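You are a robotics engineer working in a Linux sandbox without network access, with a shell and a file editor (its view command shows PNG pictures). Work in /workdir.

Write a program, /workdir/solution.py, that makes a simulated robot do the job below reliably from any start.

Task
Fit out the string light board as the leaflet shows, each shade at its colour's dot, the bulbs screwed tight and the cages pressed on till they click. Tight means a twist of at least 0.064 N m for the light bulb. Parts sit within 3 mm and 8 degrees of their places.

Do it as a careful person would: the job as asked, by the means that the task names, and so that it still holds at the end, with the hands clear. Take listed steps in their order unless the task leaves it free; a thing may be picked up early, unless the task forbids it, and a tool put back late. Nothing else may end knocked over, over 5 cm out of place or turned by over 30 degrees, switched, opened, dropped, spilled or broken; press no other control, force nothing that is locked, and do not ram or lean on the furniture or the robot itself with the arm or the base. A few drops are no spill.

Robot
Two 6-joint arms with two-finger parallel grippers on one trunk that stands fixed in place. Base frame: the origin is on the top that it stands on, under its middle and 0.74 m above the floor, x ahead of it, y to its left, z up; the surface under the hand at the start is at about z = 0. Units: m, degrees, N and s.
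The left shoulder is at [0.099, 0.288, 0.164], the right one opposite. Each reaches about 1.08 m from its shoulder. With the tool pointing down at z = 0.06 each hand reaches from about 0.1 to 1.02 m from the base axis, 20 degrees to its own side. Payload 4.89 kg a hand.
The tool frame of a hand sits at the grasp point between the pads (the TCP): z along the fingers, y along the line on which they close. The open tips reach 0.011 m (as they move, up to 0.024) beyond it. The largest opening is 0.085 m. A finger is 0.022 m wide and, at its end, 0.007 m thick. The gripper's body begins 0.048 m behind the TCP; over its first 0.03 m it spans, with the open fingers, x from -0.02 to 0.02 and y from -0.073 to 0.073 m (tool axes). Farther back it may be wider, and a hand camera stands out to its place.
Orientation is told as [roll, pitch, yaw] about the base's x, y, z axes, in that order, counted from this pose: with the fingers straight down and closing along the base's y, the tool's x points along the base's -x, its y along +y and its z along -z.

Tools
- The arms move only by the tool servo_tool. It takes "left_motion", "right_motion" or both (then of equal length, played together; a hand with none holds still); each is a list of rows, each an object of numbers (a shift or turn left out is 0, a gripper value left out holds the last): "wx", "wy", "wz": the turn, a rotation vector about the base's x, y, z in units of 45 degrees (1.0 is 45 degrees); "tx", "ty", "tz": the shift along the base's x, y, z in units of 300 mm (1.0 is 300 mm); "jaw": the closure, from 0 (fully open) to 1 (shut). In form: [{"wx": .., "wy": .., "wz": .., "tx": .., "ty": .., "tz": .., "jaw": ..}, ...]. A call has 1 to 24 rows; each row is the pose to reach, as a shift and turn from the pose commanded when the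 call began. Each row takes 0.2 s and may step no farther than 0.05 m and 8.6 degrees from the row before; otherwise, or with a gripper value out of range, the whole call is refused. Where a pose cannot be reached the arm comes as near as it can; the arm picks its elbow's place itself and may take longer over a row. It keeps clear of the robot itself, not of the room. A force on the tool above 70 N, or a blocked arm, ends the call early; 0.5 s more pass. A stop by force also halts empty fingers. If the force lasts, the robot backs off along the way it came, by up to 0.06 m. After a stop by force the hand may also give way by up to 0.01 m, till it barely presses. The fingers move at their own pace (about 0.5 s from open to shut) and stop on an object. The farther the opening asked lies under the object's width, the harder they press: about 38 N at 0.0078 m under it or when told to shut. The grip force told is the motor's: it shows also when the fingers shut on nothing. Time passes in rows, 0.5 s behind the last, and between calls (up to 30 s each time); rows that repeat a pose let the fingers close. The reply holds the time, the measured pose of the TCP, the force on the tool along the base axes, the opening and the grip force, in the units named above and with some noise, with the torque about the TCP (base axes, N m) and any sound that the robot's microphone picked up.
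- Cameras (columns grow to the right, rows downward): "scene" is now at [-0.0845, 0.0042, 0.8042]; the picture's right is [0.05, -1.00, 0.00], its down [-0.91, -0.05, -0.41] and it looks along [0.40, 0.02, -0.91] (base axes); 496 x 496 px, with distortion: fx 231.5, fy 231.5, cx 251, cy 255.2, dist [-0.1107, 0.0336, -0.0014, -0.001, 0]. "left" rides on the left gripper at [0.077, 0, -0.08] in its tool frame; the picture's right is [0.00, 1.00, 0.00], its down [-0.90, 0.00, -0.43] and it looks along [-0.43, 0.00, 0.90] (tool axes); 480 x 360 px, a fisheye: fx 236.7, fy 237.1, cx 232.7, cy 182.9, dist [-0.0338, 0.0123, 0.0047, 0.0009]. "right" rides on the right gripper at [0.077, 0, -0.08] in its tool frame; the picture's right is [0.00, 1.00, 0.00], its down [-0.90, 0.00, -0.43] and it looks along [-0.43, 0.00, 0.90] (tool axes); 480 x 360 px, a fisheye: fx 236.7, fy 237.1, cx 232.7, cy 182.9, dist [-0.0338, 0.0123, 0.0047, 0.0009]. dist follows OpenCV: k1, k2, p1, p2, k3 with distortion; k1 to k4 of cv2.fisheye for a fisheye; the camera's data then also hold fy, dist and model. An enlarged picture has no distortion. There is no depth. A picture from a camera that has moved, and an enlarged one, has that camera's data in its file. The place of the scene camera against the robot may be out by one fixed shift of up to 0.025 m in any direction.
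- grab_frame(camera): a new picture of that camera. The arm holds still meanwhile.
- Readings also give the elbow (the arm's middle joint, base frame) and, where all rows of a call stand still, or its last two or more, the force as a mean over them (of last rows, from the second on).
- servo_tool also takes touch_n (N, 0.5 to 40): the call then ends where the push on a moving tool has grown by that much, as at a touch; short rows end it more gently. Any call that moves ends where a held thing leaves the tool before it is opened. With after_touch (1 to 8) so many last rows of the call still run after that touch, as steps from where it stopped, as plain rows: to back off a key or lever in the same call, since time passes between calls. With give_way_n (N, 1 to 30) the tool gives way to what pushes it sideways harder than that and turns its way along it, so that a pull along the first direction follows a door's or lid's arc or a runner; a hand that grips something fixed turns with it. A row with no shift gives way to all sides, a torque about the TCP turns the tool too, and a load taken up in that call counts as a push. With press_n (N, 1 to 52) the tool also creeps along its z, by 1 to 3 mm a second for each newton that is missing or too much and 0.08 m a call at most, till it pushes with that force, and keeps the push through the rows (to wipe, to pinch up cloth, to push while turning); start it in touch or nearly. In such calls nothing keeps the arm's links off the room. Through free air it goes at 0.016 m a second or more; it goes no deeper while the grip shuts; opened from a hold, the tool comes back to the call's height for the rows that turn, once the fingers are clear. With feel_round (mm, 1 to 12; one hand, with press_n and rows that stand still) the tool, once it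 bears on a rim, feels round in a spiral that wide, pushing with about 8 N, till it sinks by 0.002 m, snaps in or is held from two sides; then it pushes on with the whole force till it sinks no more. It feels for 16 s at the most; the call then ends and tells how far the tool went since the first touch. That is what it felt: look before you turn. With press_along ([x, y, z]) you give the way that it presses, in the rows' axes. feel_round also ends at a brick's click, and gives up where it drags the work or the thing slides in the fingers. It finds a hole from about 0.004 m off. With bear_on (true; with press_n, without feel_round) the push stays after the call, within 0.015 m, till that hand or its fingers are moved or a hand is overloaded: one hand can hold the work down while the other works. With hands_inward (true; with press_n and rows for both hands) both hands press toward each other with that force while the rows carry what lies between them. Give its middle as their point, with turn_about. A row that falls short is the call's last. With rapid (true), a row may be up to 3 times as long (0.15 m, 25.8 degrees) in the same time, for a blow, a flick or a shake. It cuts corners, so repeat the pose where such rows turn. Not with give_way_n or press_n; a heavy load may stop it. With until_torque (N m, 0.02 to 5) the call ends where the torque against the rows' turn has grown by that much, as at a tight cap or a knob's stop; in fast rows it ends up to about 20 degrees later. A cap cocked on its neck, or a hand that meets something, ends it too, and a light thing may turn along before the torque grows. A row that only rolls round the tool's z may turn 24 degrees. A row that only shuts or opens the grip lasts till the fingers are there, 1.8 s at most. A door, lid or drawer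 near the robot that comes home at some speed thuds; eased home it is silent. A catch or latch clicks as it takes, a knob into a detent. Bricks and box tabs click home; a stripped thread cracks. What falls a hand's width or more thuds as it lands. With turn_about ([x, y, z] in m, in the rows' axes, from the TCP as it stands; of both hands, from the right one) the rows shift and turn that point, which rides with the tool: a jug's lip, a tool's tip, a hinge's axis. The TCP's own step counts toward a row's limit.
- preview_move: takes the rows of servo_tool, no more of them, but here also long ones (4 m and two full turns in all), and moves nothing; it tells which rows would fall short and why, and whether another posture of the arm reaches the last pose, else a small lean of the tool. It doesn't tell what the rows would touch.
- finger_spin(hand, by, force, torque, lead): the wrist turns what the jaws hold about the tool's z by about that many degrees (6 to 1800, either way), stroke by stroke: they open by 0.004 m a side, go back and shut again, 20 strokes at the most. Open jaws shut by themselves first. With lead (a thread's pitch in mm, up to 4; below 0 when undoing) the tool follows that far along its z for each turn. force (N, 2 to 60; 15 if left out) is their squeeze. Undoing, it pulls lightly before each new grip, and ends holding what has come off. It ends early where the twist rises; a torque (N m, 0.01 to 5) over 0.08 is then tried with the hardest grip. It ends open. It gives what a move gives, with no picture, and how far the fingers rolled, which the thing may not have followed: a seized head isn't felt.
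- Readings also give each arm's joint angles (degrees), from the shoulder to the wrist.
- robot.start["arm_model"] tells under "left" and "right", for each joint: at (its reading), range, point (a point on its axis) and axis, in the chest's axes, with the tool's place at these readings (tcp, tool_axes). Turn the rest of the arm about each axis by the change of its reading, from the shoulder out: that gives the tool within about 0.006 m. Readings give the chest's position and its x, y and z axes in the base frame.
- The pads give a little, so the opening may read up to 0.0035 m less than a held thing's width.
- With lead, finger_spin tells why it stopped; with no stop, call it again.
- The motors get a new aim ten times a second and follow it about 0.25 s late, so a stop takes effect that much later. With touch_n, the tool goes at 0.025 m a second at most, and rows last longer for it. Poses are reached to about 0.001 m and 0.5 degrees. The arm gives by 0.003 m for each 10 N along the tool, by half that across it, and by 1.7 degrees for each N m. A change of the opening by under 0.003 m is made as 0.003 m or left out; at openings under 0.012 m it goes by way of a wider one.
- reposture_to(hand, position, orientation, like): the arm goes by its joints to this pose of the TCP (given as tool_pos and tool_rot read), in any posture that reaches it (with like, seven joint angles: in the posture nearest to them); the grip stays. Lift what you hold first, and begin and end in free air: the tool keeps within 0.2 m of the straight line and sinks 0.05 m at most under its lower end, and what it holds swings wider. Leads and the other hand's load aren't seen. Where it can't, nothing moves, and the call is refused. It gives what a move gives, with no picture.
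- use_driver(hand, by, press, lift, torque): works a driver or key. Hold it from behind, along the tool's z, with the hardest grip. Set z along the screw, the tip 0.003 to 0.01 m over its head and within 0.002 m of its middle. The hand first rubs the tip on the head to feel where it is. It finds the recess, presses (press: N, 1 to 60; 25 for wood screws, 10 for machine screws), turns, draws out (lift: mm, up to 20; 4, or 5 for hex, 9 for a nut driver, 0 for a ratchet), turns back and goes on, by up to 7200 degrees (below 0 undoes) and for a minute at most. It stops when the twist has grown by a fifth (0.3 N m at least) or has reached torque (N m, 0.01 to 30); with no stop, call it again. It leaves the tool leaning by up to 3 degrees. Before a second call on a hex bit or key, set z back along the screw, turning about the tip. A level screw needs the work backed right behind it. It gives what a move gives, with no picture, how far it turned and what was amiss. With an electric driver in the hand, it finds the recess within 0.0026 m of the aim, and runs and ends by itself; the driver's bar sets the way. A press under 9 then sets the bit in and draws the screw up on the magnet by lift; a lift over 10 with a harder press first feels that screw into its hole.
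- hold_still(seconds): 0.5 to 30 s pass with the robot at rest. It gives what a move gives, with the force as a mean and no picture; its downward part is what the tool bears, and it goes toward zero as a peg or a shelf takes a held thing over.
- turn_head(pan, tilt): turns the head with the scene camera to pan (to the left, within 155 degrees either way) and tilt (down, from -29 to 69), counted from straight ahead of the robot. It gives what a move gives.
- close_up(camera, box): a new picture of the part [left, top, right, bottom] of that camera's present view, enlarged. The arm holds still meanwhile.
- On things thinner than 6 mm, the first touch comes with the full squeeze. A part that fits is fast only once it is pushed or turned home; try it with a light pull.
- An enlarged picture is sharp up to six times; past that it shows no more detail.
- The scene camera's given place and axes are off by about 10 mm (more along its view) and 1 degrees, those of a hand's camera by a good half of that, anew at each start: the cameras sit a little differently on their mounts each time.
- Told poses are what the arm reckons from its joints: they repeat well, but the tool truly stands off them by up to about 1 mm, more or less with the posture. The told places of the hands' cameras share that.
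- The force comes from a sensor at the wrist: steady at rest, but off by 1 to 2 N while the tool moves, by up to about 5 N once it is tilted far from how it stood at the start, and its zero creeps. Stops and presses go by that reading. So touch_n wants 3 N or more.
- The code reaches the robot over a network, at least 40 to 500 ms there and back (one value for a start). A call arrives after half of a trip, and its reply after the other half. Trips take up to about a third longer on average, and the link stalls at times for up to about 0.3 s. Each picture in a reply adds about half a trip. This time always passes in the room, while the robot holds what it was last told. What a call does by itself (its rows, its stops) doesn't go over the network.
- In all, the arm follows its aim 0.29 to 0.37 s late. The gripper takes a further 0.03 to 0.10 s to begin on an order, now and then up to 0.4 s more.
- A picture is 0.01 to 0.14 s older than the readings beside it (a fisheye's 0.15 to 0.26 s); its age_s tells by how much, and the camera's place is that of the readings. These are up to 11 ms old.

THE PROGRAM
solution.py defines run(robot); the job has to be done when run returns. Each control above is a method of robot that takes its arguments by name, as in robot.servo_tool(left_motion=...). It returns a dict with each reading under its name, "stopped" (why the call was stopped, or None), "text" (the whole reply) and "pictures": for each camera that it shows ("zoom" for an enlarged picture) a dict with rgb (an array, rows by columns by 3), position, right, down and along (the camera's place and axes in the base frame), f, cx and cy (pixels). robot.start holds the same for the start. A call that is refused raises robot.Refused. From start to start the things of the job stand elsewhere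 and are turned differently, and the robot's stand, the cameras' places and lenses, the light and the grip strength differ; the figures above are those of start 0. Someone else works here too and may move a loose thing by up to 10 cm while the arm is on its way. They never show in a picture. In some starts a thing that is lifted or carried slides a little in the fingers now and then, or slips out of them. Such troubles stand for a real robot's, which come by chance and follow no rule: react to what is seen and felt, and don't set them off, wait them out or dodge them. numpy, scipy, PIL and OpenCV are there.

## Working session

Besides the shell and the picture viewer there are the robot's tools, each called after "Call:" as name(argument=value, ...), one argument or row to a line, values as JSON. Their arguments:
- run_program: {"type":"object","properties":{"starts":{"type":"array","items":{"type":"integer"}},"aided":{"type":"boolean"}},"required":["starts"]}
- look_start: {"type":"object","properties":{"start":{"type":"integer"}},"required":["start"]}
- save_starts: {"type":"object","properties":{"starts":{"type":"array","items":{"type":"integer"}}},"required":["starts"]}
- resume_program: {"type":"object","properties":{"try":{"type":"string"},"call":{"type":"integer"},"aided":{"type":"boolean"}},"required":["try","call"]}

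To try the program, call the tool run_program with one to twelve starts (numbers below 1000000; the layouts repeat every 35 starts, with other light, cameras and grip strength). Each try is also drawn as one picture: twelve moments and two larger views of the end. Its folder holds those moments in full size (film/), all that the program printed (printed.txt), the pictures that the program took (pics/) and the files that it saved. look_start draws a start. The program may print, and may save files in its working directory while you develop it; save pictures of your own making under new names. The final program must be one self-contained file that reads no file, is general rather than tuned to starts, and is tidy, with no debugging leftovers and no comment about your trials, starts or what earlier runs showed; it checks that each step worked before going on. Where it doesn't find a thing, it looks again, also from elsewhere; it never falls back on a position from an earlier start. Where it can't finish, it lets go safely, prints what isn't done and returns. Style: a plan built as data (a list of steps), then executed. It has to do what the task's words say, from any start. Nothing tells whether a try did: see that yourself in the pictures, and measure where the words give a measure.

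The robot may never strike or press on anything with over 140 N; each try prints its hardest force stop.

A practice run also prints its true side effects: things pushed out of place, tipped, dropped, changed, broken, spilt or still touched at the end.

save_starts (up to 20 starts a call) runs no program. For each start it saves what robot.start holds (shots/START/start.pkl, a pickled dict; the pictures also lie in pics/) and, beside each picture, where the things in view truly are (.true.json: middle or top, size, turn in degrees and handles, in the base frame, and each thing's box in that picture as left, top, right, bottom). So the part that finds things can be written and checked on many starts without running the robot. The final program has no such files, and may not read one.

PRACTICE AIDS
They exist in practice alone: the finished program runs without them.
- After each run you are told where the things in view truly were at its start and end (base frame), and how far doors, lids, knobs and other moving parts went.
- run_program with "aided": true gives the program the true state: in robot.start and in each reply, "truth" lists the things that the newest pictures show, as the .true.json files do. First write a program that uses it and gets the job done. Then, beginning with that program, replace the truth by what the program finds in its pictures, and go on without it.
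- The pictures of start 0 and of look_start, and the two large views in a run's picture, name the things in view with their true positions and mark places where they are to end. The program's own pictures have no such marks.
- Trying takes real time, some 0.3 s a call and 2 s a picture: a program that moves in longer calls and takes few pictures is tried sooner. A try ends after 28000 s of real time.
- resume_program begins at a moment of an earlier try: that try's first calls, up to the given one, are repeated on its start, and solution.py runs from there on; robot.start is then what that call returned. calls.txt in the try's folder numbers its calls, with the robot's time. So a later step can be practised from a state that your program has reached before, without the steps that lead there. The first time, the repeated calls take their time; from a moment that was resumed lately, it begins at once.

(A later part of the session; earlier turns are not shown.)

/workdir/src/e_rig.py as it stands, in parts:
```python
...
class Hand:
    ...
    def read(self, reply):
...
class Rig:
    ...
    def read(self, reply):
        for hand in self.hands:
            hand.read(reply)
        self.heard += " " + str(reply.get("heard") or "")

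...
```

```bash
cd /workdir && cat src/e_rig.py dev/lib.py dev/t_survey.py dev/x_collect.py
```

```text
# ---------------------------------------------------------------- moving the hands

ROOM_MARGIN = 0.014    # kept from things on the way
BODY_MARGIN = 0.012    # kept from the robot itself
FULL_OPENING = 0.085


class Hand:
    """A hand's readings, what it was last told, and what it holds."""

    def __init__(self, name, side, start):
        self.name, self.side, self.arm = name, side, Arm(side)
        self.read(start)
        self.aim = self.pose
        self.opening = min(self.width, FULL_OPENING)
        self.camera = Camera(start["pictures"][name], self.pose)
        self.load = None     # the part in the fingers
        self.grasp = None    # its pose in the tool frame

    def read(self, reply):
        self.pose = shift(*reply[self.name + "_tool_pos"])
        self.pose[:3, :3] = Rotation.from_euler("xyz", reply[self.name + "_tool_rot"], degrees=True).as_matrix()
        self.pose = self.pose @ turn(y=180)
        self.width = reply[self.name + "_grip_width"]
        self.squeeze = reply[self.name + "_gripper_force"]
        self.force = np.array(reply.get(self.name + "_mean force", reply[self.name + "_wrist_force"]))
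        self.torque = np.array(reply[self.name + "_wrist_torque"])

    def balls(self, opening=None):
        """The gripper and its load as balls in the tool frame."""
        balls = [finger_balls(self.opening if opening is None else opening), PALM_BALLS]
        if self.load is not None:
            balls.append(moved_balls(self.grasp, self.load.shape.balls))
        return np.concatenate(balls)

    def body(self, pose=None):
        """The whole arm as balls in the base frame."""
        pose = self.aim if pose is None else pose
        return np.concatenate([self.arm.posture(pose[None])[2][0], moved_balls(pose, self.balls())])


def thin_out(poses, step, degrees=8.0):
    """As few of the poses as keep each row's shift and turn within the limits."""
    kept, last = [], poses[0]
    for before, pose in zip(poses, poses[1:]):
        if np.linalg.norm(pose[:3, 3] - last[:3, 3]) > step or np.linalg.norm(turn_between(last, pose)) > degrees:
            kept.append(before)
            last = before
    return kept + [poses[-1]]


def raised(pose, height):
    return shift(z=max(0.0, height - pose[2, 3])) @ pose


class Rig:
    """The robot: plans clear ways for the hands and sends the rows."""

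    def __init__(self, robot):
        self.robot = robot
        self.hands = (Hand("left", 1, robot.start), Hand("right", -1, robot.start))
        self.heard = ""

    def other(self, hand):
        return self.hands[hand is self.hands[0]]

    def read(self, reply):
        for hand in self.hands:
            hand.read(reply)
        self.heard += " " + str(reply.get("heard") or "")

    def clearance(self, hand, poses, solids, balls=None, other=None):
        """For each pose the gaps to the solids and to the robot itself; -1 where it is out of reach."""
        _, able, arm = hand.arm.posture(poses)
        tool = moved_balls(poses, hand.balls() if balls is None else balls)
        moving = np.concatenate([arm[:, 6:], tool], axis=1)
        room = (distances(moving[..., :3], solids) - moving[..., 3]).min(axis=1)
        other = self.other(hand).body() if other is None else other
        body = np.minimum.reduce([
            (distances(moving[..., :3], HEAD_POST) - moving[..., 3]).min(axis=1),
            gap_between(np.concatenate([arm[:, 3:6], moving], axis=1), other),
            gap_between(np.concatenate([arm[:, -4:], tool], axis=1), arm[:, :Arm.NEAR_BASE]),
            gap_between(tool[:, :len(finger_balls(0)) + len(PALM_BALLS)][:, -2:], arm[:, Arm.NEAR_BASE:-6])])
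        return room, np.where(able, body, -1.0)

    def route(self, hand, goal, solids):
        """The legs of the lowest clear way from the hand's aim to the goal, or None."""
        start, leg = hand.aim, hand.arm.leg
        ends = np.array(self.clearance(hand, np.stack([start, goal]), solids)) - 0.001
        margins = np.array([[ROOM_MARGIN], [BODY_MARGIN]])
        if ends[1, 1] < -0.5:
            return None

        def clear(poses, ramp):
            away = [np.linalg.norm(poses[:, :3, 3] - end[:3, 3], axis=1) for end in (start, goal)]
            least = np.minimum(margins, np.minimum(ends[:, :1] + ramp * away[0], ends[:, 1:] + ramp * away[1]))
            return (np.array(self.clearance(hand, poses, solids)) >= least).all()

        direct = leg(start, goal)
        if clear(direct, 0.3):
            return [direct]
        for height in (0.09, 0.12, 0.15, 0.18, 0.22, 0.27, 0.33, 0.40):
            a, b = raised(start, height), raised(goal, height)
            rise, sink = leg(start, a), leg(b, goal)
            if not (clear(rise, 0) and clear(sink, 0)):
                continue
            ways = [[leg(a, b)], [leg(a, b, swing=True)]]
            for x in (0.34, 0.24):
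                via = hand_pose((x, (a[1, 3] + b[1, 3]) / 2, (a[2, 3] + b[2, 3]) / 2))
                ways.append([leg(a, via), leg(via, b)])
            for way in ways:
                if all(clear(poses, 0.3) for poses in way):
                    return [poses for poses in [rise] + way + [sink] if not np.allclose(poses[0], poses[-1], atol=1e-4)]
        return None

    def send(self, hand, rows, **options):
        """One call of the servo; tells whether a touch or a rising twist ended it."""
        reply = self.robot.servo_tool(**{hand.name + "_motion": rows}, **options)
        self.read(reply)
        stopped = reply["stopped"] or ""
        asked = "as much as was asked" in stopped or ("until_torque" in options and "torque" in stopped)
        if "out of reach" in reply["text"] or (stopped and not asked):
            hand.aim = hand.pose
            raise Setback(stopped or "the arm fell short")
        return asked

    def follow(self, hand, poses, opening=None, **options):
        """Takes the hand through the poses, one row each; tells whether a touch ended the move."""
        poses = list(poses)
        if opening is not None:
            hand.opening = opening
        while poses:
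            start, rows = hand.aim, []
            while poses and len(rows) < 24 and np.linalg.norm(turn_between(start, hand.aim)) < 160:
                hand.aim = poses.pop(0)
                values = np.r_[turn_between(start, hand.aim) / 45, (hand.aim[:3, 3] - start[:3, 3]) / 0.3]
                rows.append(dict(zip(("wx", "wy", "wz", "tx", "ty", "tz"), map(float, values))))
                if opening is not None:
                    rows[-1]["jaw"] = float(np.clip(1 - opening / FULL_OPENING, 0, 1))
            if self.send(hand, rows, **options):
                line = hand.aim[:3, 3] - start[:3, 3]
                share = dot(hand.pose[:3, 3] - start[:3, 3], line) / max(dot(line, line), 1e-12)
                hand.aim = blend(start, hand.aim, share)
                return True
        return False

    def slide(self, hand, goal, step=0.015, rest=0, **options):
        """A straight move, with so many rows of rest at its end."""
        count = int(max(np.linalg.norm(goal[:3, 3] - hand.aim[:3, 3]) / step,
                        np.linalg.norm(turn_between(hand.aim, goal)) / 8)) + 1
        poses = [blend(hand.aim, goal, (k + 1) / count) for k in range(count)]
        return self.follow(hand, poses + [goal] * rest, **options)

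    def travel(self, hand, goal, solids, opening=None):
        """Brings the hand to the goal by a clear way and lets it come to rest."""
        legs = self.route(hand, goal, solids)
        if legs is None:
            raise Setback(f"no clear way for the {hand.name} hand")
        step = 0.048 if hand.load is None else hand.load.shape.pace
        poses = [pose for leg in legs for pose in thin_out(leg, step) + [leg[-1]]]
        self.follow(hand, poses + [goal], opening)
        hand.aim = blend(hand.aim, hand.pose, 0.3)

    def grip(self, hand, opening):
        self.follow(hand, [hand.aim] * 3, opening)

    def blockers(self, hand):
        """The robot's own parts that may stand in the way of this hand's camera."""
        fingers = np.concatenate([finger_balls(hand.width), PALM_BALLS[:3]])
        return np.concatenate([hand.arm.posture(hand.pose[None])[2][0, :-6], moved_balls(hand.pose, fingers),
                               self.other(hand).body()])

    def picture(self, hand, target=None, size=None):
        """The hand camera's whole view, or the part of it that shows a thing of this size at the target."""
        if target is None:
            picture = self.robot.grab_frame(camera=hand.name)["pictures"][hand.name]
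        else:
            box = hand.camera.box_around(hand.pose, target, size)
            picture = self.robot.close_up(camera=hand.name, box=box)["pictures"]["zoom"]
        return View(picture, hand.camera, hand.pose, self.blockers(hand))


import pickle,glob,sys,os
src=''.join(open(f).read() for f in sorted(glob.glob('/workdir/src/*.py')))
exec(compile(src,'sol','exec'))
np.set_printoptions(precision=4,suppress=True,linewidth=170)
def sheet(ims,cols,out='/tmp/m.png',scale=1):
    h=max(i.shape[0] for i in ims); w=max(i.shape[1] for i in ims); rows=-(-len(ims)//cols)
    W=np.zeros((rows*h,cols*w,3),np.uint8)
    for k,i in enumerate(ims):
        if i.dtype!=np.uint8: i=np.clip(i*255,0,255).astype(np.uint8)
        if i.ndim==2: i=np.dstack([i]*3)
        W[k//cols*h:k//cols*h+i.shape[0],k%cols*w:k%cols*w+i.shape[1]]=i
    if scale!=1: W=cv2.resize(W,None,fx=scale,fy=scale,interpolation=cv2.INTER_AREA if scale<1 else cv2.INTER_CUBIC)
    cv2.imwrite(out,W[...,::-1])
def load_survey(s,run='010'):
    class R: start=pickle.load(open(f'/workdir/shots/{s}/start.pkl','rb'))
    rig=Rig(R); D=pickle.load(open(f'/workdir/runs/{run}_start{s}/data.pkl','rb')); V=[]; T={}
    for h in rig.hands: h.aim=hand_pose((0.4,0.55*h.side,0.36))
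    for hn,pose,w,c,tr in D['views']:
        h=rig.hands[hn=='right']; h.pose=pose; h.width=w
        V.append(View(c,h.camera,pose,rig.blockers(h)))
        for t in tr or []: T[(t['name'],tuple(np.round(t['centre'],2)))]=t
    return rig,V,list(T.values())
def draw(view,items,scale=2):
    im=cv2.resize(view.picture['rgb'],None,fx=scale,fy=scale,interpolation=cv2.INTER_CUBIC)
    for pts,col in items:
        u,v=project(view.picture,carry(inverse(view.pose),pts))
        for a,b in zip(u,v):
            if abs(a)<2e3 and abs(b)<2e3: cv2.circle(im,(int((a+0.5)*scale*16-8),int((b+0.5)*scale*16-8)),12,col,-1,cv2.LINE_AA,4)
    return im
def outl(view,shape,pose):
    p=carry(pose,shape.outline(carry(inverse(pose),view.origin))[0]); return p[view.sees(p)]
exec(open('dev/lib.py').read())
import time
for s in map(int,sys.argv[1:]):
    rig,V,T=load_survey(s); t0=time.time()
    tb=[t for t in T if t['name']=='light board'][0]
    mid=[V[i] for i in (2,3,8,9)]
    sc,B=find_flat(mid,BOARD_BLOTS,(0.16,0.27)); 
    st,TR=find_flat(mid,TRAY_BLOTS,(0.11,0.17),B[:2,3]+(0.12,0),(0.05,0.2))
    sl,LF=find_flat(mid,LEAFLET_BLOTS,(0.08,0.26),B[:2,3]+(0.22,0),(0.1,0.2))
    yaw=lambda P:round(np.degrees(np.arctan2(P[1,0],P[0,0])),1)
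    print(s,'board %.2f'%sc,(B[:2,3]-tb['centre'][:2]).round(3),yaw(B),tb['yaw']+90,'tray %.2f'%st,(TR[:2,3]-B[:2,3]).round(3),yaw(TR),'leaf %.2f'%sl,(LF[:2,3]-B[:2,3]).round(3),yaw(LF),'%.1fs'%(time.time()-t0))
    ign=placed(B,[PLANK._replace(half=(0.04,0.23,0.1))])+placed(LF,[Solid(shift(0.2,0,0),(0.2,0.212,0.3),0)])
    line=''; ims=[]; allp=[]
    for shape in [RING,BULB,CAGE]+list(SHADES.values()):
        F=find_parts(V,shape,ignore=ign); line+=' |'+shape.colour[:3]
        for sc,P in F[:7]:
            tt=[t for t in T if t['name'].endswith(shape.kind) and (shape.kind!='shade' or shape.colour in t['name']) and np.linalg.norm(P[:2,3]-t['centre'][:2])<0.02]
            line+=' %d%s'%(sc*100,'*' if tt else ''); allp.append((shape,P,sc))
    print('   ',line,'%.1fs'%(time.time()-t0))
    if len(sys.argv)==2:
        for v in mid:
            it=[(outl(v,sh,P),(255,0,255) if sc>0.45 else (0,255,255)) for sh,P,sc in allp]
            it+=[(carry(P,b.points),(255,0,0)) for P,BL in ((B,BOARD_BLOTS),(TR,TRAY_BLOTS),(LF,LEAFLET_BLOTS)) for b in BL]
            ims.append(draw(v,it))
        sheet(ims,2,scale=0.85)
import sys,pickle
def run(robot):
    sys.stdout=open('log.txt','w')
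    D=dict(views=[],prev=[],scene=[],truth=[robot.start.get('truth')])
    try: go(robot,D)
    finally: sys.stdout.flush(); pickle.dump(D,open('data.pkl','wb'))
def go(robot,D):
    rig=Rig(robot)
    for h in rig.hands: rig.slide(h,raised(h.aim,0.36),0.045)
    for h in rig.hands: rig.travel(h,hand_pose((0.40,0.55*h.side,0.36)),[])
    for h in rig.hands:
        for x,y,z,yaw,tilt in ((0.32,0.60,0.32,0,25),(0.42,0.42,0.34,0,15),(0.52,0.26,0.36,0,15),(0.42,0.12,0.34,0,15),(0.28,0.12,0.28,0,25),(0.33,0.33,0.28,0,30)):
            try: rig.travel(h,hand_pose((x,y*h.side,z),yaw,tilt),[])
            except Setback as e: print('setback',h.name,x,y,e); continue
            r=robot.grab_frame(camera=h.name)
            D['views'].append((h.name,h.pose,h.width,r['pictures'][h.name],r.get('truth')))
        rig.travel(h,hand_pose((0.40,0.55*h.side,0.36)),[])
    rng=np.random.default_rng(int(robot.start['left_tool_pos'][0]*1e4))
    for h in rig.hands:
        o=rig.other(h)
        rig.travel(h,hand_pose((0.36,0.15*h.side,0.3)),[])
        for park in ((0.40,0.55),(0.12,0.85)):
            rig.travel(o,hand_pose((park[0],park[1]*o.side,0.38),0 if park[0]>0.3 else 60*o.side),[])
            n=0
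            while n<25:
                G=hand_pose((rng.uniform(0.05,0.33),rng.uniform(-0.6,0.6),0.025),rng.uniform(-180,180),rng.choice([0,0,15,30,-15]))
                top=raised(G,0.2)
                body=rig.clearance(h,np.stack([top,G]),[])[1]
                if not(-0.03<body.min()<0.04): continue
                P=list(h.arm.leg(h.aim,top)); 
                if rig.clearance(h,np.array(P),[])[1].min()<-0.03: continue
                P=[P[int(k)] for k in np.linspace(0,len(P)-1,9)[1:]]+[raised(G,z) for z in np.linspace(0.18,0.025,8)]
                if max(np.linalg.norm(turn_between(h.aim,p)) for p in P)>170: continue
                n+=1
                rows=[dict(zip(("wx","wy","wz","tx","ty","tz"),map(float,np.r_[turn_between(h.aim,p)/45,(p[:3,3]-h.aim[:3,3])/0.3]))) for p in P]
                r=robot.preview_move(**{h.name+'_motion':rows})
                D['prev'].append((h.name,np.array(P),o.aim,r['text']))
        rig.travel(h,hand_pose((0.40,0.55*h.side,0.36)),[]); rig.travel(o,hand_pose((0.40,0.55*o.side,0.36)),[])
    if robot.start['left_tool_pos'][0] in (0.529,0.646,0.5335):
        for pan in (-140,-70,70,140):
            robot.turn_head(pan=pan,tilt=35); D['scene'].append(robot.grab_frame(camera='scene')['pictures']['scene'])
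```

```bash
cd /workdir && cat dev/x_hand.py dev/cal0.py && ls runs && ls start0/pics && ls shots/0 shots/0/pics && python3 dev/t_survey.py 0 1 2 4 5 6 7 8 9 10 11
```

```text
import sys,pickle
def run(robot):
    sys.stdout=open('log.txt','w')
    D=dict(views=[])
    try: go(robot,D)
    finally: sys.stdout.flush(); pickle.dump(D,open('data.pkl','wb'))
def go(robot,D):
    global BODY_MARGIN
    rig=Rig(robot); L,R=rig.hands
    def prev(h,P):
        rows=[dict(zip(("wx","wy","wz","tx","ty","tz"),map(float,np.r_[turn_between(h.aim,p)/45,(p[:3,3]-h.aim[:3,3])/0.3]))) for p in P]
        return robot.preview_move(**{h.name+'_motion':rows})['text'][:200]
    def shot(h,tag):
        r=robot.grab_frame(camera=h.name); D['views'].append((h.name,h.pose,h.width,r['pictures'][h.name],r.get('truth')))
        print(tag,[(t['name'],t['centre'],t['tilt'],t['yaw']) for t in r['truth'] if t['centre'][2]>0.05 or t['name'][-4:] in('cage','bulb') and t['centre'][0]<0.28],L.width,L.squeeze,L.force,R.width,R.squeeze,R.force)
    for h in rig.hands: rig.slide(h,raised(h.aim,0.36),0.045)
    for h in rig.hands: rig.travel(h,hand_pose((0.40,0.45*h.side,0.36)),[])
    for name,c,yaw,at,w,top,spot in (('cage',np.array([0.343,0.301,0.0255]),176,-0.028,0.051,0.022,(0.27,-0.2,0.0385)),('bulb',np.array([0.469,0.101,0.0185]),-22,-0.019,0.029,0.027,(0.2,-0.18,0.05))):
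        a=heading(yaw); part=frame(c,a,UP)
        G=frame((c+at*a)*[1,1,0]+[0,0,0.026],-UP,a if name=='cage' else -a)
        rig.travel(L,raised(G,0.3),[],w+0.022); rig.slide(L,raised(G,0.12),0.04,rest=2); shot(L,'hover')
        rig.slide(L,G,0.01,touch_n=8); rig.grip(L,w-0.006); shot(L,'grip')
        grasp=inverse(L.aim)@part
        rig.slide(L,raised(G,0.2),0.03); shot(L,'lift')
        H=frame((0.27,0,0.17),(0,-1,1),(0,1,1))
        rig.travel(L,H@inverse(grasp),[]); shot(L,'offer')
        took=False
        for spin in (180,135,-135,90,-90,45,-45):
            T=H@turn(z=spin)@shift(z=top)@turn(x=180)
            try: rig.travel(R,T@shift(z=-0.09),[],(0.051 if name=='cage' else 0.037)+0.02)
            except Setback as e: print(spin,e); continue
            t=prev(R,[T@shift(z=-z) for z in np.linspace(0.05,-0.01,13)]); print(name,spin,t); shot(R,'recv')
        T=H@turn(z=180)@shift(z=top)@turn(x=180)
        try:
            rig.travel(R,T@shift(z=-0.09),[]); rig.slide(R,T,0.01,touch_n=8); shot(R,'in')
            rig.grip(R,(0.051 if name=='cage' else 0.037)-0.006); shot(R,'both')
            rig.grip(L,w+0.015); rig.slide(L,L.aim@shift(z=-0.06),0.02); shot(R,'taken')
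            rig.travel(L,hand_pose((0.40,0.45,0.36)),[])
            rig.travel(R,hand_pose((spot[0],spot[1],0.15)),[]); shot(R,'upright')
            rig.slide(R,hand_pose((spot[0],spot[1],spot[2]+top)),0.01); rig.grip(R,0.08); rig.slide(R,raised(R.aim,0.2),0.04); shot(R,'down')
        except Setback as e: print('fail',e); rig.slide(R,T@shift(z=-0.09)); rig.travel(R,hand_pose((0.40,-0.45,0.36)),[]); rig.travel(L,raised(G,0.2),[]); rig.slide(L,G); rig.grip(L,0.08); rig.slide(L,raised(G,0.3))
        rig.travel(R,hand_pose((0.40,-0.45,0.36)),[])
import pickle,sys,numpy as np,cv2
from scipy.spatial.transform import Rotation as Rot
from scipy.optimize import least_squares
from scipy.ndimage import map_coordinates, gaussian_filter
np.set_printoptions(precision=4,suppress=True,linewidth=150)
def proj(c,P,d=np.zeros(6)):
    A=np.array([c['right'],c['down'],c['along']]); 
    v=(P-c['position'])@A.T
    v=(v-d[:3])@Rot.from_rotvec(d[3:]).as_matrix()
    r=np.hypot(v[...,0],v[...,1])
    if c.get('model')=='fisheye':
        th=np.arctan2(r,v[...,2]);k=c['dist'];s=th*(1+k[0]*th**2+k[1]*th**4+k[2]*th**6+k[3]*th**8)/np.maximum(r,1e-9)
    else: s=1/v[...,2]
    return np.stack([c['cx']+c['f']*s*v[...,0],c['cy']+c.get('fy',c['f'])*s*v[...,1]],-1)
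if __name__=='__main__':
  for s in (0,2,14,6):
    L=pickle.load(open(f'runs/006_start{s}/log.pkl','rb'))
    bd=[t for t in L[0][1]['truth'] if t['name']=='light board'][0]
    def dots(q):
        a=q[2]; u=np.array([np.cos(a),np.sin(a),0]); n=np.array([-u[1],u[0],0])
        return np.array([q[0],q[1],q[3]])+np.outer(np.arange(-2,3)*q[4],u)
    for h in('left','right'):
        V=[r['pictures'][h] for t,r in L if t=='grab' and h in r['pictures']]
        q0=np.array([bd['centre'][0]-0.03,bd['centre'][1]+0.02,np.radians(bd['yaw']),0.016,0.075])
        hue=[0,25,68,110,165]
        obs=[]
        for i,c in enumerate(V):
            hsv=cv2.cvtColor(cv2.GaussianBlur(c['rgb'],(0,0),0.7),cv2.COLOR_RGB2HSV).astype(int)
            U=proj(c,dots(q0))
            for j in (0,2,3,4):
                dh=np.abs((hsv[...,0]-hue[j]+90)%180-90)
                m=(dh<(7 if j==0 else 18 if j<4 else 10))&(hsv[...,1]>60)&(hsv[...,2]>70)
                n,lab,st,ce=cv2.connectedComponentsWithStats(m.astype(np.uint8))
                best=[k for k in range(1,n) if st[k,4]>25 and np.linalg.norm(ce[k]-U[j])<22 and st[k,4]>0.6*st[k,2]*st[k,3]]
                if best: obs.append((i,j,ce[max(best,key=lambda k:st[k,4])]))
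        def res(x):
            D=dots(x[6:]); return np.concatenate([proj(V[i],D[j],x[:6])-u for i,j,u in obs])
        x=least_squares(res,np.r_[np.zeros(6),q0],loss='soft_l1',f_scale=0.5,x_scale=0.01).x
        # edge refinement
        ang=np.arange(24)*np.pi/12; circ=np.stack([np.cos(ang),np.sin(ang),0*ang],1)
        x=np.r_[x,0.008]
        for it in range(3):
            E=[]
            for i,c in enumerate(V):
                im=gaussian_filter(c['rgb'].astype(float),(0.6,0.6,0))
                for j,D in enumerate(dots(x[6:])):
                    u=proj(c,D+circ*x[11],x[:6]); t=np.roll(u,-1,0)-np.roll(u,1,0); n=np.stack([t[:,1],-t[:,0]],1); n/=np.linalg.norm(n,axis=1)[:,None]
                    if (u<3).any() or (u>[476,356]).any(): continue
                    o=np.arange(-3,3.01,0.25); pts=u[:,None]+o[None,:,None]*n[:,None]
                    pr=np.stack([map_coordinates(im[...,k],[pts[...,1],pts[...,0]],order=1) for k in range(3)],-1)
                    g=np.linalg.norm(pr[:,4:]-pr[:,:-4],axis=-1); oo=o[2:-2]
                    w=np.maximum(g-0.6*g.max(1,keepdims=True),0); e=(w*oo).sum(1)/w.sum(1)
                    ok=(g.max(1)>8)&(pr.min(1).max(-1)>60)
                    if ok.sum()>14: E.append((i,j,circ[ok],(u+e[:,None]*n)[ok],n[ok]))
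            def res2(x):
                D=dots(x[6:]); return np.concatenate([((proj(V[i],D[j]+cc*x[11],x[:6])-u)*n).sum(1) for i,j,cc,u,n in E])
            R=least_squares(res2,x,loss='soft_l1',f_scale=0.3,x_scale=0.01); x=R.x
        print(s,h,len(E),'d mm',x[:3]*1e3,'deg',np.degrees(x[3:6]),'board',x[6:8]-bd['centre'][:2],np.degrees(x[8]).round(2),x[9:],'mad',np.median(abs(R.fun)).round(2))
        if s==0:
          for i in range(len(V)):
            Ei=[e for e in E if e[0]==i]
            f=lambda t:np.concatenate([((proj(V[i],dots(x[6:])[j]+cc*x[11]+[t[0],t[1],0],x[:6])-u)*n).sum(1) for _,j,cc,u,n in Ei])
            if Ei: r=least_squares(f,[0,0],x_scale=0.01,loss='soft_l1',f_scale=0.3); print('    ',i,len(Ei),r.x*1e3,np.median(abs(r.fun)).round(2))
002_start1
003_start0
004_start0
005_start0
006_start0
006_start14
006_start2
006_start6
007_start0
008_start0
008_start2
009_start0
010_start0
010_start1
010_start10
010_start11
010_start2
010_start3
010_start4
010_start5
010_start6
010_start7
010_start8
010_start9
011_start2
012_start2
000_left.json
000_left.png
000_right.json
000_right.png
000_scene.json
000_scene.png
shots/0:
pics
start.pkl

shots/0/pics:
000_left.json
000_left.png
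000_left.true.json
000_right.json
000_right.png
000_right.true.json
000_scene.json
000_scene.png
000_scene.true.json
0 board 0.39 [0.    0.015] -1.0 -1.0 tray 0.19 [ 0.1   -0.038] -3.0 leaf 0.44 [ 0.162 -0.058] -7.0 1.5s
     |ora 60* 57* 53* 51* 51* |cre 39* 39* 37 33 33* 25 |bla 78 75 75* 72 65* 47 42 |red 79* |yel 68* |gre 66* 25 |blu 67* |pin 61* 14.2s
1 board 0.50 [0.007 0.013] 1.0 1.0 tray 0.39 [ 0.11  -0.026] 0.0 leaf 0.46 [ 0.222 -0.006] 2.0 1.5s
     |ora 64* 61* 48* 48* 46* |cre 57 52* 49* 47* 47 28 |bla 78* 70* 70 68 60 56 53 |red 62* |yel 60* |gre 83* |blu 62* |pin 79* 15.3s
2 board 0.46 [0.    0.018] 0.0 0.0 tray 0.31 [ 0.091 -0.03 ] -3.0 leaf 0.50 [0.178 0.002] 1.0 1.5s
     |ora 61* 58* 53* 49* 44* |cre 63* 42 41 40* 39* |bla 76 72 71 65* 57 53* 51 |red 58* |yel 76* |gre 80* |blu 56* |pin 74* 14.2s
4 board 0.58 [-0.005  0.011] -1.0 -1.0 tray 0.34 [0.118 0.05 ] 2.0 leaf 0.53 [ 0.178 -0.006] -1.0 1.4s
     |ora 75* 73* 69* 69* 68* |cre 54 46* 42* 41* 38 |bla 79* 78* 75 74 74 51 48 |red 81* |yel 77* |gre 82* |blu 83* |pin 75* 14.2s
5 board 0.56 [-0.002  0.012] 1.0 2.0 tray 0.33 [0.096 0.068] -1.0 leaf 0.44 [ 0.161 -0.092] -2.0 1.5s
     |ora 76* 75* 75* 72* 69* |cre 43 37* 36* 36 34* |bla 78 76 76 74* 73* 53 47 |red 81* |yel 68* |gre 77* |blu 80* |pin 69* 14.1s
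6 board 0.56 [0.004 0.014] 0.0 0.0 tray 0.41 [ 0.103 -0.026] -3.0 leaf 0.52 [ 0.172 -0.065] 2.0 1.5s
     |ora 76* 75* 74* 72* 71* |cre 63* 53* 45* 41 41 |bla 82* 82* 82 79 68 51 51 |red 81* |yel 77* |gre 82* 27 |blu 82* |pin 79* 14.2s
7 board 0.50 [-0.004  0.012] -1.0 -1.0 tray 0.35 [0.106 0.   ] 10.0 leaf 0.49 [0.182 0.017] 0.0 1.4s
     |ora 77* 73* 73* 62* 55* |cre 66 49 41* 39* 39* |bla 76 75 71* 70* 62 56 52 |red 84* |yel 78* |gre 78* |blu 81* |pin 78* 14.0s
8 board 0.46 [0.001 0.016] -1.0 -1.0 tray 0.31 [0.102 0.068] 4.0 leaf 0.48 [0.182 0.078] 0.0 1.4s
     |ora 75* 74* 72* 57* 54* |cre 53 48 44* 43* 41* |bla 81 77* 77 69 65* 56 50 |red 81* |yel 80* |gre 84* |blu 81* |pin 80* 13.2s
9 board 0.25 [0.002 0.01 ] 3.0 0.0 tray 0.31 [ 0.088 -0.052] -3.0 leaf 0.44 [ 0.218 -0.121] -3.0 1.4s
     |ora 42* 35* 34* 33* 30* |cre 55 49 45 42 40* |bla 78* 74* 72 62 57 53 52 |red 54* |yel 63* |gre 70* |blu 51* |pin 59* 13.9s
10 board 0.41 [-0.008  0.01 ] -1.0 -1.0 tray 0.26 [ 0.11  -0.025] 1.0 leaf 0.48 [ 0.207 -0.114] 0.0 1.4s
     |ora 66* 49* 47* 44* 41* |cre 43* 40 39 38* 37* 27 |bla 74 73* 71 69 68* 44 42 |red 61* |yel 51* |gre 70* |blu 65* |pin 72* 13.9s
11 board 0.36 [0.003 0.015] 4.0 2.0 tray 0.29 [ 0.099 -0.048] 7.0 leaf 0.54 [ 0.18  -0.011] 0.0 1.5s
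     |ora 74* 74* 51* 49* 46* |cre 50 42 36* 33* 32* |bla 81 79* 78 74 70* 52 51 |red 80* |yel 76* |gre 84* |blu 81* |pin 77* 14.8s
```

View /workdir/start0/pics/000_scene.png

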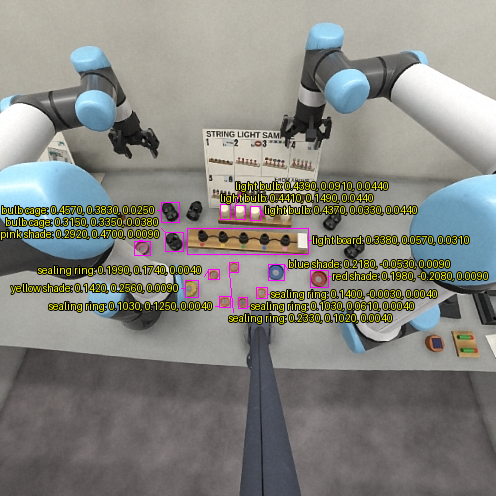

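```bash
cd /workdir && cat dev/exp008.py | sed -n 1,128p | cut -c1-260; python3 - <<'E'
exec(open('dev/lib.py').read())
L=pickle.load(open('runs/006_start0/log.pkl','rb'))
for t,r in L:
    if t=='grab' and 'left' in r['pictures']: print(r['left_tool_pos'],r['left_tool_rot'])
for run in ('005_start0','008_start0','009_start0'):
    L=pickle.load(open(f'runs/{run}/log.pkl','rb'))
    print(run,len(L),[ (i,t) for i,(t,r) in enumerate(L) if r.get('pictures')][:60])
E
```

```text
import numpy as np, time, pickle
KNOWN=('t','chest position','chest axes','head pan, tilt')
from scipy.spatial.transform import Rotation as Rot
R0=np.diag([-1.,1,-1])
def rpy2R(rpy): return Rot.from_euler('xyz',rpy,degrees=True).as_matrix()@R0
class B:
    def __init__(s,robot):
        s.r=robot; s.last=robot.start; s.cmd={h:(np.array(robot.start[h+'_tool_pos']),rpy2R(robot.start[h+'_tool_rot'])) for h in('left','right')}
        s.log=[]
    def note(s,r,tag):
        s.last=r
        s.log.append((tag,{k:v for k,v in r.items()}))
        return r
    def move(s,h,p=None,rpy=None,jaw=None,step=0.045,astep=8,hold=0,R=None,**kw):
        p0,Ra=s.cmd[h]
        p=p0 if p is None else np.array(p,float)
        Rb=R if R is not None else (Ra if rpy is None else rpy2R(rpy))
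        rv=Rot.from_matrix(Rb@Ra.T).as_rotvec()
        n=max(1,int(np.ceil(max(np.linalg.norm(p-p0)/step,np.degrees(np.linalg.norm(rv))/astep))))
        fr=[(i+1)/n for i in range(n)]+[1]*hold
        f0=0
        while fr:
            ch,fr=fr[:24],fr[24:]
            rows=[]
            for f in ch:
                d=(p-p0)*(f-f0)/0.3; w=np.degrees(rv)*(f-f0)/45
                row=dict(tx=d[0],ty=d[1],tz=d[2],wx=w[0],wy=w[1],wz=w[2])
                if jaw is not None: row['jaw']=jaw
                rows.append({k:float(v) for k,v in row.items()})
            f0=ch[-1]
            t=time.time()
            r=s.note(s.r.servo_tool(**{h+'_motion':rows},**kw),'move')
            print('move',h,np.round(p,4),'->',r[h+'_tool_pos'],r[h+'_tool_rot'],'F',r[h+'_wrist_force'],'T',r[h+'_wrist_torque'],'w',r[h+'_grip_width'],r[h+'_gripper_force'],(r['stopped'] or '')[:70],[l for l in r['text'].split('\n') if ':' not in l or l.split
            if r['stopped']:
                pass
                s.cmd[h]=(np.array(r[h+'_tool_pos']),rpy2R(r[h+'_tool_rot'])); return r
        s.cmd[h]=(p,Rb)
        return r
    def grab(s,c): return s.note(s.r.grab_frame(camera=c),'grab')
    def zoom(s,c,box): return s.note(s.r.close_up(camera=c,box=box),'zoom')
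    def save(s): pickle.dump(s.log,open('log.pkl','wb'))
    def settle(s): return s.note(s.r.hold_still(seconds=0.5),'hold')
    def zoom_at(s,h,P,size):
        p,R=np.array(s.last[h+'_tool_pos']),rpy2R(s.last[h+'_tool_rot'])
        c=s.r.start['pictures'][h]; Rs=rpy2R(s.r.start[h+'_tool_rot']); ps=np.array(s.r.start[h+'_tool_pos'])
        cp=p+R@Rs.T@(c['position']-ps); A=np.array([c['right'],c['down'],c['along']])@Rs@R.T
        v=A@(np.array(P)-cp); th=np.arctan2(np.hypot(v[0],v[1]),v[2]); k=c['dist']
        td=th*(1+k[0]*th**2+k[1]*th**4+k[2]*th**6+k[3]*th**8); u=np.array([c['cx'],c['cy']])+c['f']*td*v[:2]/max(1e-9,np.hypot(v[0],v[1]))
        w=c['f']*size/np.linalg.norm(v)/2
        box=[int(max(0,u[0]-w)),int(max(0,u[1]-w)),int(min(480,u[0]+w)),int(min(360,u[1]+w))]
        r=s.r.close_up(camera=h,box=box); s.log.append(('zoom',dict(r,tool=(p,R)))); print('zoom',box,r['text'])
        return r
import sys
def run(robot):
    sys.stdout=open('log.txt','w')
    try: (go if robot.start['left_tool_pos'][0]==0.529 else look)(robot)
    finally: sys.stdout.flush()
def look(robot):
    b=B(robot)
    b.move('left',[0.55,0.17,0.36]); b.move('right',[0.55,-0.25,0.36]); b.move('right',[0.45,-0.5,0.36])
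    h='left'
    def shot(p,rpy,at=None,size=0.1):
        b.move(h,p,rpy); b.settle()
        if at is None: b.grab(h)
        else: b.zoom_at(h,at,size)
    shot([0.45,0.1,0.3],[0,0,0]); shot([0.45,0.4,0.3],[0,0,0]); shot([0.45,0.55,0.3],[0,0,0])
    shot([0.42,0.35,0.2],[0,0,-90]);shot([0.5,0.3,0.2],[30,0,-90]); shot([0.5,0.3,0.2],[0,-30,-90])
    shot([0.469,0.101,0.14],[0,0,-60],[0.469,0.101,0.019],0.11)
    shot([0.469,0.101,0.1],[0,0,-20],[0.469,0.101,0.019],0.11)
    shot([0.343,0.301,0.13],[0,0,0],[0.343,0.301,0.025],0.11)
    shot([0.343,0.301,0.13],[0,0,-90],[0.343,0.301,0.025],0.11)
    shot([0.365,0.235,0.13],[0,0,-90],[0.365,0.235,0.04],0.11)
    shot([0.3,0.1,0.2],[0,0,-90]); shot([0.25,0.05,0.2],[0,0,-150]); shot([0.25,0.05,0.25],[0,-30,-170]);shot([0.2,0.1,0.3],[0,-30,-130])
    shot([0.3,0.1,0.3],[0,0,-90]); shot([0.45,0.3,0.36],[0,0,0]); b.move(h,[0.45,0.5,0.36])
    h='right'
    shot([0.45,-0.3,0.3],[0,0,0]); shot([0.45,-0.55,0.3],[0,0,0]); shot([0.4,-0.4,0.3],[0,0,150]); shot([0.35,-0.2,0.3],[0,0,90])
    b.save()
def go(robot):
    b=B(robot); h='right'
    def T(*n): print('   TRUTH',[(t['name'],t['centre'],t['tilt'],t['yaw']) for t in b.last['truth'] if t['name'] in n and t['centre'][2]>0.045])
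    def txt(r): print('   TXT',[l for l in r['text'].split('\n') if not any(l.startswith(k) for k in('left','right_j','right_e','chest','head','right joints'))])
    a=np.radians(-91.24); u=np.array([np.cos(a),np.sin(a),0]); n=np.array([-u[1],u[0],0])
    S=np.array([0.338-0.0298,0.057+0.0139,0])+0.078*u+0.030*n
    Z=np.array([0,0,1.])
    b.move('left',[0.529,0.418,0.36]); b.move('left',[0.4,0.6,0.4])
    b.move(h,[0.4,-0.1,0.3]); 
    for P,j,k in (([0.233,0.1015,0],0.6,0),([0.199,0.1735,0],0.64,1),([0.14,-0.0035,0],0.7,2)):
        P=np.array(P); Q=S-0.078*k*u
        b.move(h,P+0.1*Z,[0,0,0] if k<2 else [0,0,90],jaw=0.4); b.move(h,P+0.0245*Z,step=0.015)
        b.move(h,jaw=j,hold=3); 
        b.move(h,P+0.1*Z,step=0.015); b.move(h,Q+0.1*Z,[0,0,0],step=0.02); b.settle(); b.zoom_at(h,Q+0.07*Z,0.09)
        b.move(h,Q+0.06*Z,touch_n=4,step=0.005); b.settle(); b.zoom_at(h,Q+0.05*Z,0.09); T('sealing ring')
        b.move(h,jaw=0.45,hold=3); b.move(h,Q+0.11*Z); b.settle(); b.zoom_at(h,Q+0.05*Z,0.09); T('sealing ring')
    P=np.array([0.218,-0.0535,0])
    b.move(h,P+0.11*Z,jaw=0.1); b.move(h,P+0.023*Z,step=0.015); b.move(h,jaw=0.38,hold=3)
    b.move(h,P+0.11*Z); b.move(h,S+0.1*Z)
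    b.move(h,S+0.065*Z,touch_n=5,step=0.005)
    b.move(h,jaw=0.2,hold=3); b.move(h,S+0.13*Z); b.settle(); b.zoom_at(h,S+0.06*Z,0.09); T('blue shade')
    P=np.array([0.4365,0.0325,0])
    b.move(h,S+0.15*Z,jaw=0.35); b.move(h,P+0.15*Z,[0,0,0]); b.move(h,P+0.12*Z,[0,0,90])
    b.move(h,P+0.066*Z,step=0.015); b.move(h,jaw=0.61,hold=3)
    b.move(h,P+0.16*Z,step=0.02); b.move(h,S+0.16*Z,[0,0,90]); b.move(h,S+0.13*Z,[0,0,150]); 
    b.move(h,S+0.095*Z,touch_n=5,step=0.005); b.settle(); b.zoom_at(h,S+0.08*Z,0.11); T('light bulb')
    def roll(deg,per,lead=0,**kw):
        n=int(np.ceil(abs(deg)/per))
        rows=[dict(wz=-deg*(i+1)/n/45,tz=-lead*deg/360*(i+1)/n/0.3) for i in range(n)]
        r=b.note(robot.servo_tool(right_motion=rows,**kw),'roll'); txt(r)
        b.cmd[h]=(np.array(r[h+'_tool_pos']),rpy2R(r[h+'_tool_rot']))
    for i in range(3):
        roll(300,24,0.003,until_torque=0.08); b.move(h,jaw=0.42,hold=1); b.zoom_at(h,S+0.08*Z,0.11); T('light bulb')
        roll(-300,24); b.move(h,jaw=0.61,hold=2)
    roll(120,6,0.003,until_torque=0.06)
    for i in range(40):
        roll(4,2,0.003); 
        if abs(b.last['right_wrist_torque'][2])>0.12: break
    b.zoom_at(h,S+0.08*Z,0.11); T('light bulb')
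    b.move(h,jaw=0.42,hold=1); b.move(h,S+0.19*Z); b.move(h,S+0.19*Z,[0,0,0])
    P=np.array([0.315,0.3345,0])
    b.move(h,P+0.19*Z,jaw=0.15); b.move(h,P+0.13*Z); b.settle(); b.zoom_at(h,P+0.04*Z,0.11)
    b.move(h,P+0.056*Z,step=0.015); b.move(h,jaw=0.47,hold=3); b.zoom_at(h,P+0.04*Z,0.11)
    b.move(h,P+0.19*Z,step=0.025); b.move(h,S+0.19*Z,step=0.03); b.settle(); b.zoom_at(h,S+0.15*Z,0.13)
    b.move(h,S+0.135*Z,step=0.01);b.settle(); b.zoom_at(h,S+0.1*Z,0.13)
    b.move(h,S+0.10*Z,touch_n=5,step=0.005); b.settle(); b.zoom_at(h,S+0.09*Z,0.13); T('bulb cage')
    for i in range(12):
        b.move(h,b.cmd[h][0]-0.001*Z); 
        if b.last['right_wrist_force'][2]>40: break
    b.move(h,jaw=0.2,hold=2); b.move(h,S+0.19*Z); b.settle(); b.zoom_at(h,S+0.09*Z,0.13); T('bulb cage')
    b.save()Traceback (most recent call last):
  File "<stdin>", line 4, in <module>
KeyError: 'left_tool_pos'
```

```bash
cd /workdir && ls runs/006_start0 runs/009_start0; head -c 2500 runs/006_start0/calls.txt; echo; grep -n -i "TXT" runs/009_start0/log.txt | cut -c1-420 | sed -n '1,3p;7,8p;20,22p'; grep -n -i -B1 -A1 "snap" runs/009_start0/log.txt | cut -c1-400; python3 - <<'E'
exec(open('dev/lib.py').read())
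L=pickle.load(open('runs/006_start0/log.pkl','rb'))
print([ (t,list(r.keys())) for t,r in L[:6] if t=='grab'][:1])
print(L[0][1].keys())
last=None
for t,r in L:
    if 'left_tool_pos' in r: last=r
    if t=='grab' and 'left' in r['pictures']: print(last['left_tool_pos'],last['left_tool_rot'])
for run in ('005_start0','008_start0','009_start0'):
    L=pickle.load(open(f'runs/{run}/log.pkl','rb'))
    print(run,len(L),[ (i,t) for i,(t,r) in enumerate(L) if r.get('pictures')][:60])
print({k:(v.shape if hasattr(v,'shape') and v.size>9 else v) for k,v in [r for t,r in L if t=='zoom'][0]['pictures']['zoom'].items()})
E
```

```text
runs/006_start0:
calls.txt
film
film.png
log.pkl
pics
printed.txt
solution.py

runs/009_start0:
calls.txt
film
film.png
log.pkl
log.txt
pics
printed.txt
solution.py
1 1.3 s servo_tool
2 2.6 s servo_tool
3 3.7 s servo_tool
4 5.5 s servo_tool
5 5.6 s grab_frame
6 5.8 s close_up
7 6.0 s close_up
8 7.7 s servo_tool
9 9.4 s servo_tool
10 10.6 s hold_still
11 10.7 s grab_frame
12 13.1 s servo_tool
13 14.2 s hold_still
14 14.4 s grab_frame
15 18.1 s servo_tool
16 19.3 s hold_still
17 19.4 s grab_frame
18 21.8 s servo_tool
19 22.9 s hold_still
20 23.1 s grab_frame
21 25.5 s servo_tool
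22 26.6 s hold_still
23 26.7 s grab_frame
24 30.7 s servo_tool
25 31.9 s hold_still
26 32.0 s grab_frame
27 34.4 s servo_tool
28 35.5 s hold_still
29 35.6 s grab_frame
30 37.4 s servo_tool
31 38.5 s hold_still
32 38.6 s grab_frame
33 40.2 s servo_tool
34 41.4 s hold_still
35 41.5 s grab_frame
36 43.1 s servo_tool
37 44.3 s hold_still
38 44.4 s grab_frame
39 46.2 s servo_tool
40 47.3 s hold_still
41 47.5 s grab_frame
42 49.5 s servo_tool
43 50.6 s hold_still
44 50.7 s grab_frame
45 52.5 s servo_tool
46 54.4 s servo_tool
47 56.7 s servo_tool
48 57.8 s hold_still
49 58.0 s grab_frame
50 60.4 s servo_tool
51 61.5 s hold_still
52 61.6 s grab_frame
53 65.4 s servo_tool
54 66.5 s hold_still
55 66.6 s grab_frame
56 69.0 s servo_tool
57 70.1 s hold_still
58 70.2 s grab_frame
59 72.7 s servo_tool
60 73.8 s hold_still
61 73.9 s grab_frame
62 77.9 s servo_tool
63 79.0 s hold_still
64 79.2 s grab_frame
65 81.5 s servo_tool
66 82.9 s hold_still
67 83.0 s grab_frame
68 84.8 s servo_tool
69 85.9 s hold_still
70 86.0 s grab_frame
71 87.6 s servo_tool
72 88.7 s hold_still
73 88.8 s grab_frame
74 90.6 s servo_tool
75 91.7 s hold_still
76 91.9 s grab_frame
77 93.6 s servo_tool
78 94.8 s hold_still
79 94.9 s grab_frame
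80 97.3 s servo_tool
81 98.4 s hold_still
82 98.5 s grab_frame
83 100.3 s servo_tool

23-move left [ 0.3364 -0.0081  0.111 ] -> [0.3368, -0.0081, 0.1176] [-0.3, -0.1, -0.1] F [-0.7, 0.5, 16.8] T [0.07, -0.04, 0.02] w 0.0508 21.9  [] t 194.0
24:move left [ 0.3364 -0.0081  0.11  ] -> [0.3369, -0.0082, 0.1165] [-0.2, -0.1, -0.1] F [-1.4, 0.9, 17.2] T [0.14, -0.04, 0.02] w 0.0508 22.0  ['heard: snap'] t 194.9
25-move left [ 0.3364 -0.0081  0.109 ] -> [0.3371, -0.0083, 0.1164] [-0.2, 0.0, -0.1] F [-3.4, 0.5, 19.2] T [0.12, 0.07, 0.02] w 0.0508 22.2  [] t 195.9
[('grab', ['stopped', 'text', 'taken', 'truth', 'pictures'])]
dict_keys(['stopped', 'text', 't', 'left_tool_pos', 'left_tool_rot', 'left_wrist_force', 'left_wrist_torque', 'left_grip_width', 'left_gripper_force', 'left_joint angles', 'left_elbow', 'right_tool_pos', 'right_tool_rot', 'right_wrist_force', 'right_wrist_torque', 'right_grip_width', 'right_gripper_force', 'right_joint angles', 'right_elbow', "left joints allow a turn about the tool's z of", 'chest position', 'chest axes', 'head pan, tilt', 'truth', 'pictures'])
[0.2682, 0.0776, 0.1499] [0.2, 0.0, -0.1]
[0.2682, 0.0776, 0.1497] [0.1, -0.2, 59.9]
[0.2681, 0.0776, 0.1501] [0.0, 0.1, -60.0]
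[0.2681, 0.0775, 0.1499] [-0.2, 0.1, -119.7]
[0.2682, 0.0774, 0.1496] [-0.1, -0.1, 179.9]
[0.2682, 0.0775, 0.1499] [0.0, -0.1, -59.9]
[0.3383, 0.1773, 0.1499] [0.2, 0.2, 0.0]
[0.3384, -0.0232, 0.1498] [0.2, 0.2, 0.0]
[0.338, 0.0768, 0.2496] [0.1, 0.0, 0.0]
[0.298, 0.077, 0.13] [0.0, -25.0, 0.1]
[0.3383, 0.0777, 0.1297] [24.8, -0.1, -0.1]
[0.35, 0.2003, 0.2997] [0.0, 0.2, 0.0]
005_start0 32 [(3, 'zoom'), (4, 'zoom'), (7, 'zoom'), (8, 'grab'), (11, 'zoom'), (12, 'zoom'), (15, 'zoom'), (18, 'zoom'), (21, 'zoom'), (25, 'grab'), (28, 'zoom'), (31, 'zoom')]
008_start0 138 [(9, 'zoom'), (12, 'zoom'), (16, 'zoom'), (23, 'zoom'), (26, 'zoom'), (30, 'zoom'), (37, 'zoom'), (40, 'zoom'), (44, 'zoom'), (54, 'zoom'), (65, 'zoom'), (68, 'zoom'), (73, 'zoom'), (78, 'zoom'), (101, 'zoom'), (108, 'zoom'), (111, 'zoom'), (115, 'zoom'), (118, 'zoom'), (121, 'zoom'), (137, 'zoom')]
009_start0 43 [(6, 'zoom'), (10, 'zoom'), (14, 'zoom'), (17, 'zoom'), (20, 'zoom'), (38, 'zoom'), (42, 'zoom')]
{'position': array([0.2379, 0.335 , 0.2105]), 'right': array([0.0022, 1.    , 0.0023]), 'down': array([ 0.9031, -0.0029,  0.4295]), 'along': array([ 0.4295,  0.001 , -0.9031]), 'f': 361.6, 'cx': 221.6, 'cy': 295.1, 'age_s': 0.191, 'rgb': (480, 480, 3)}
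```

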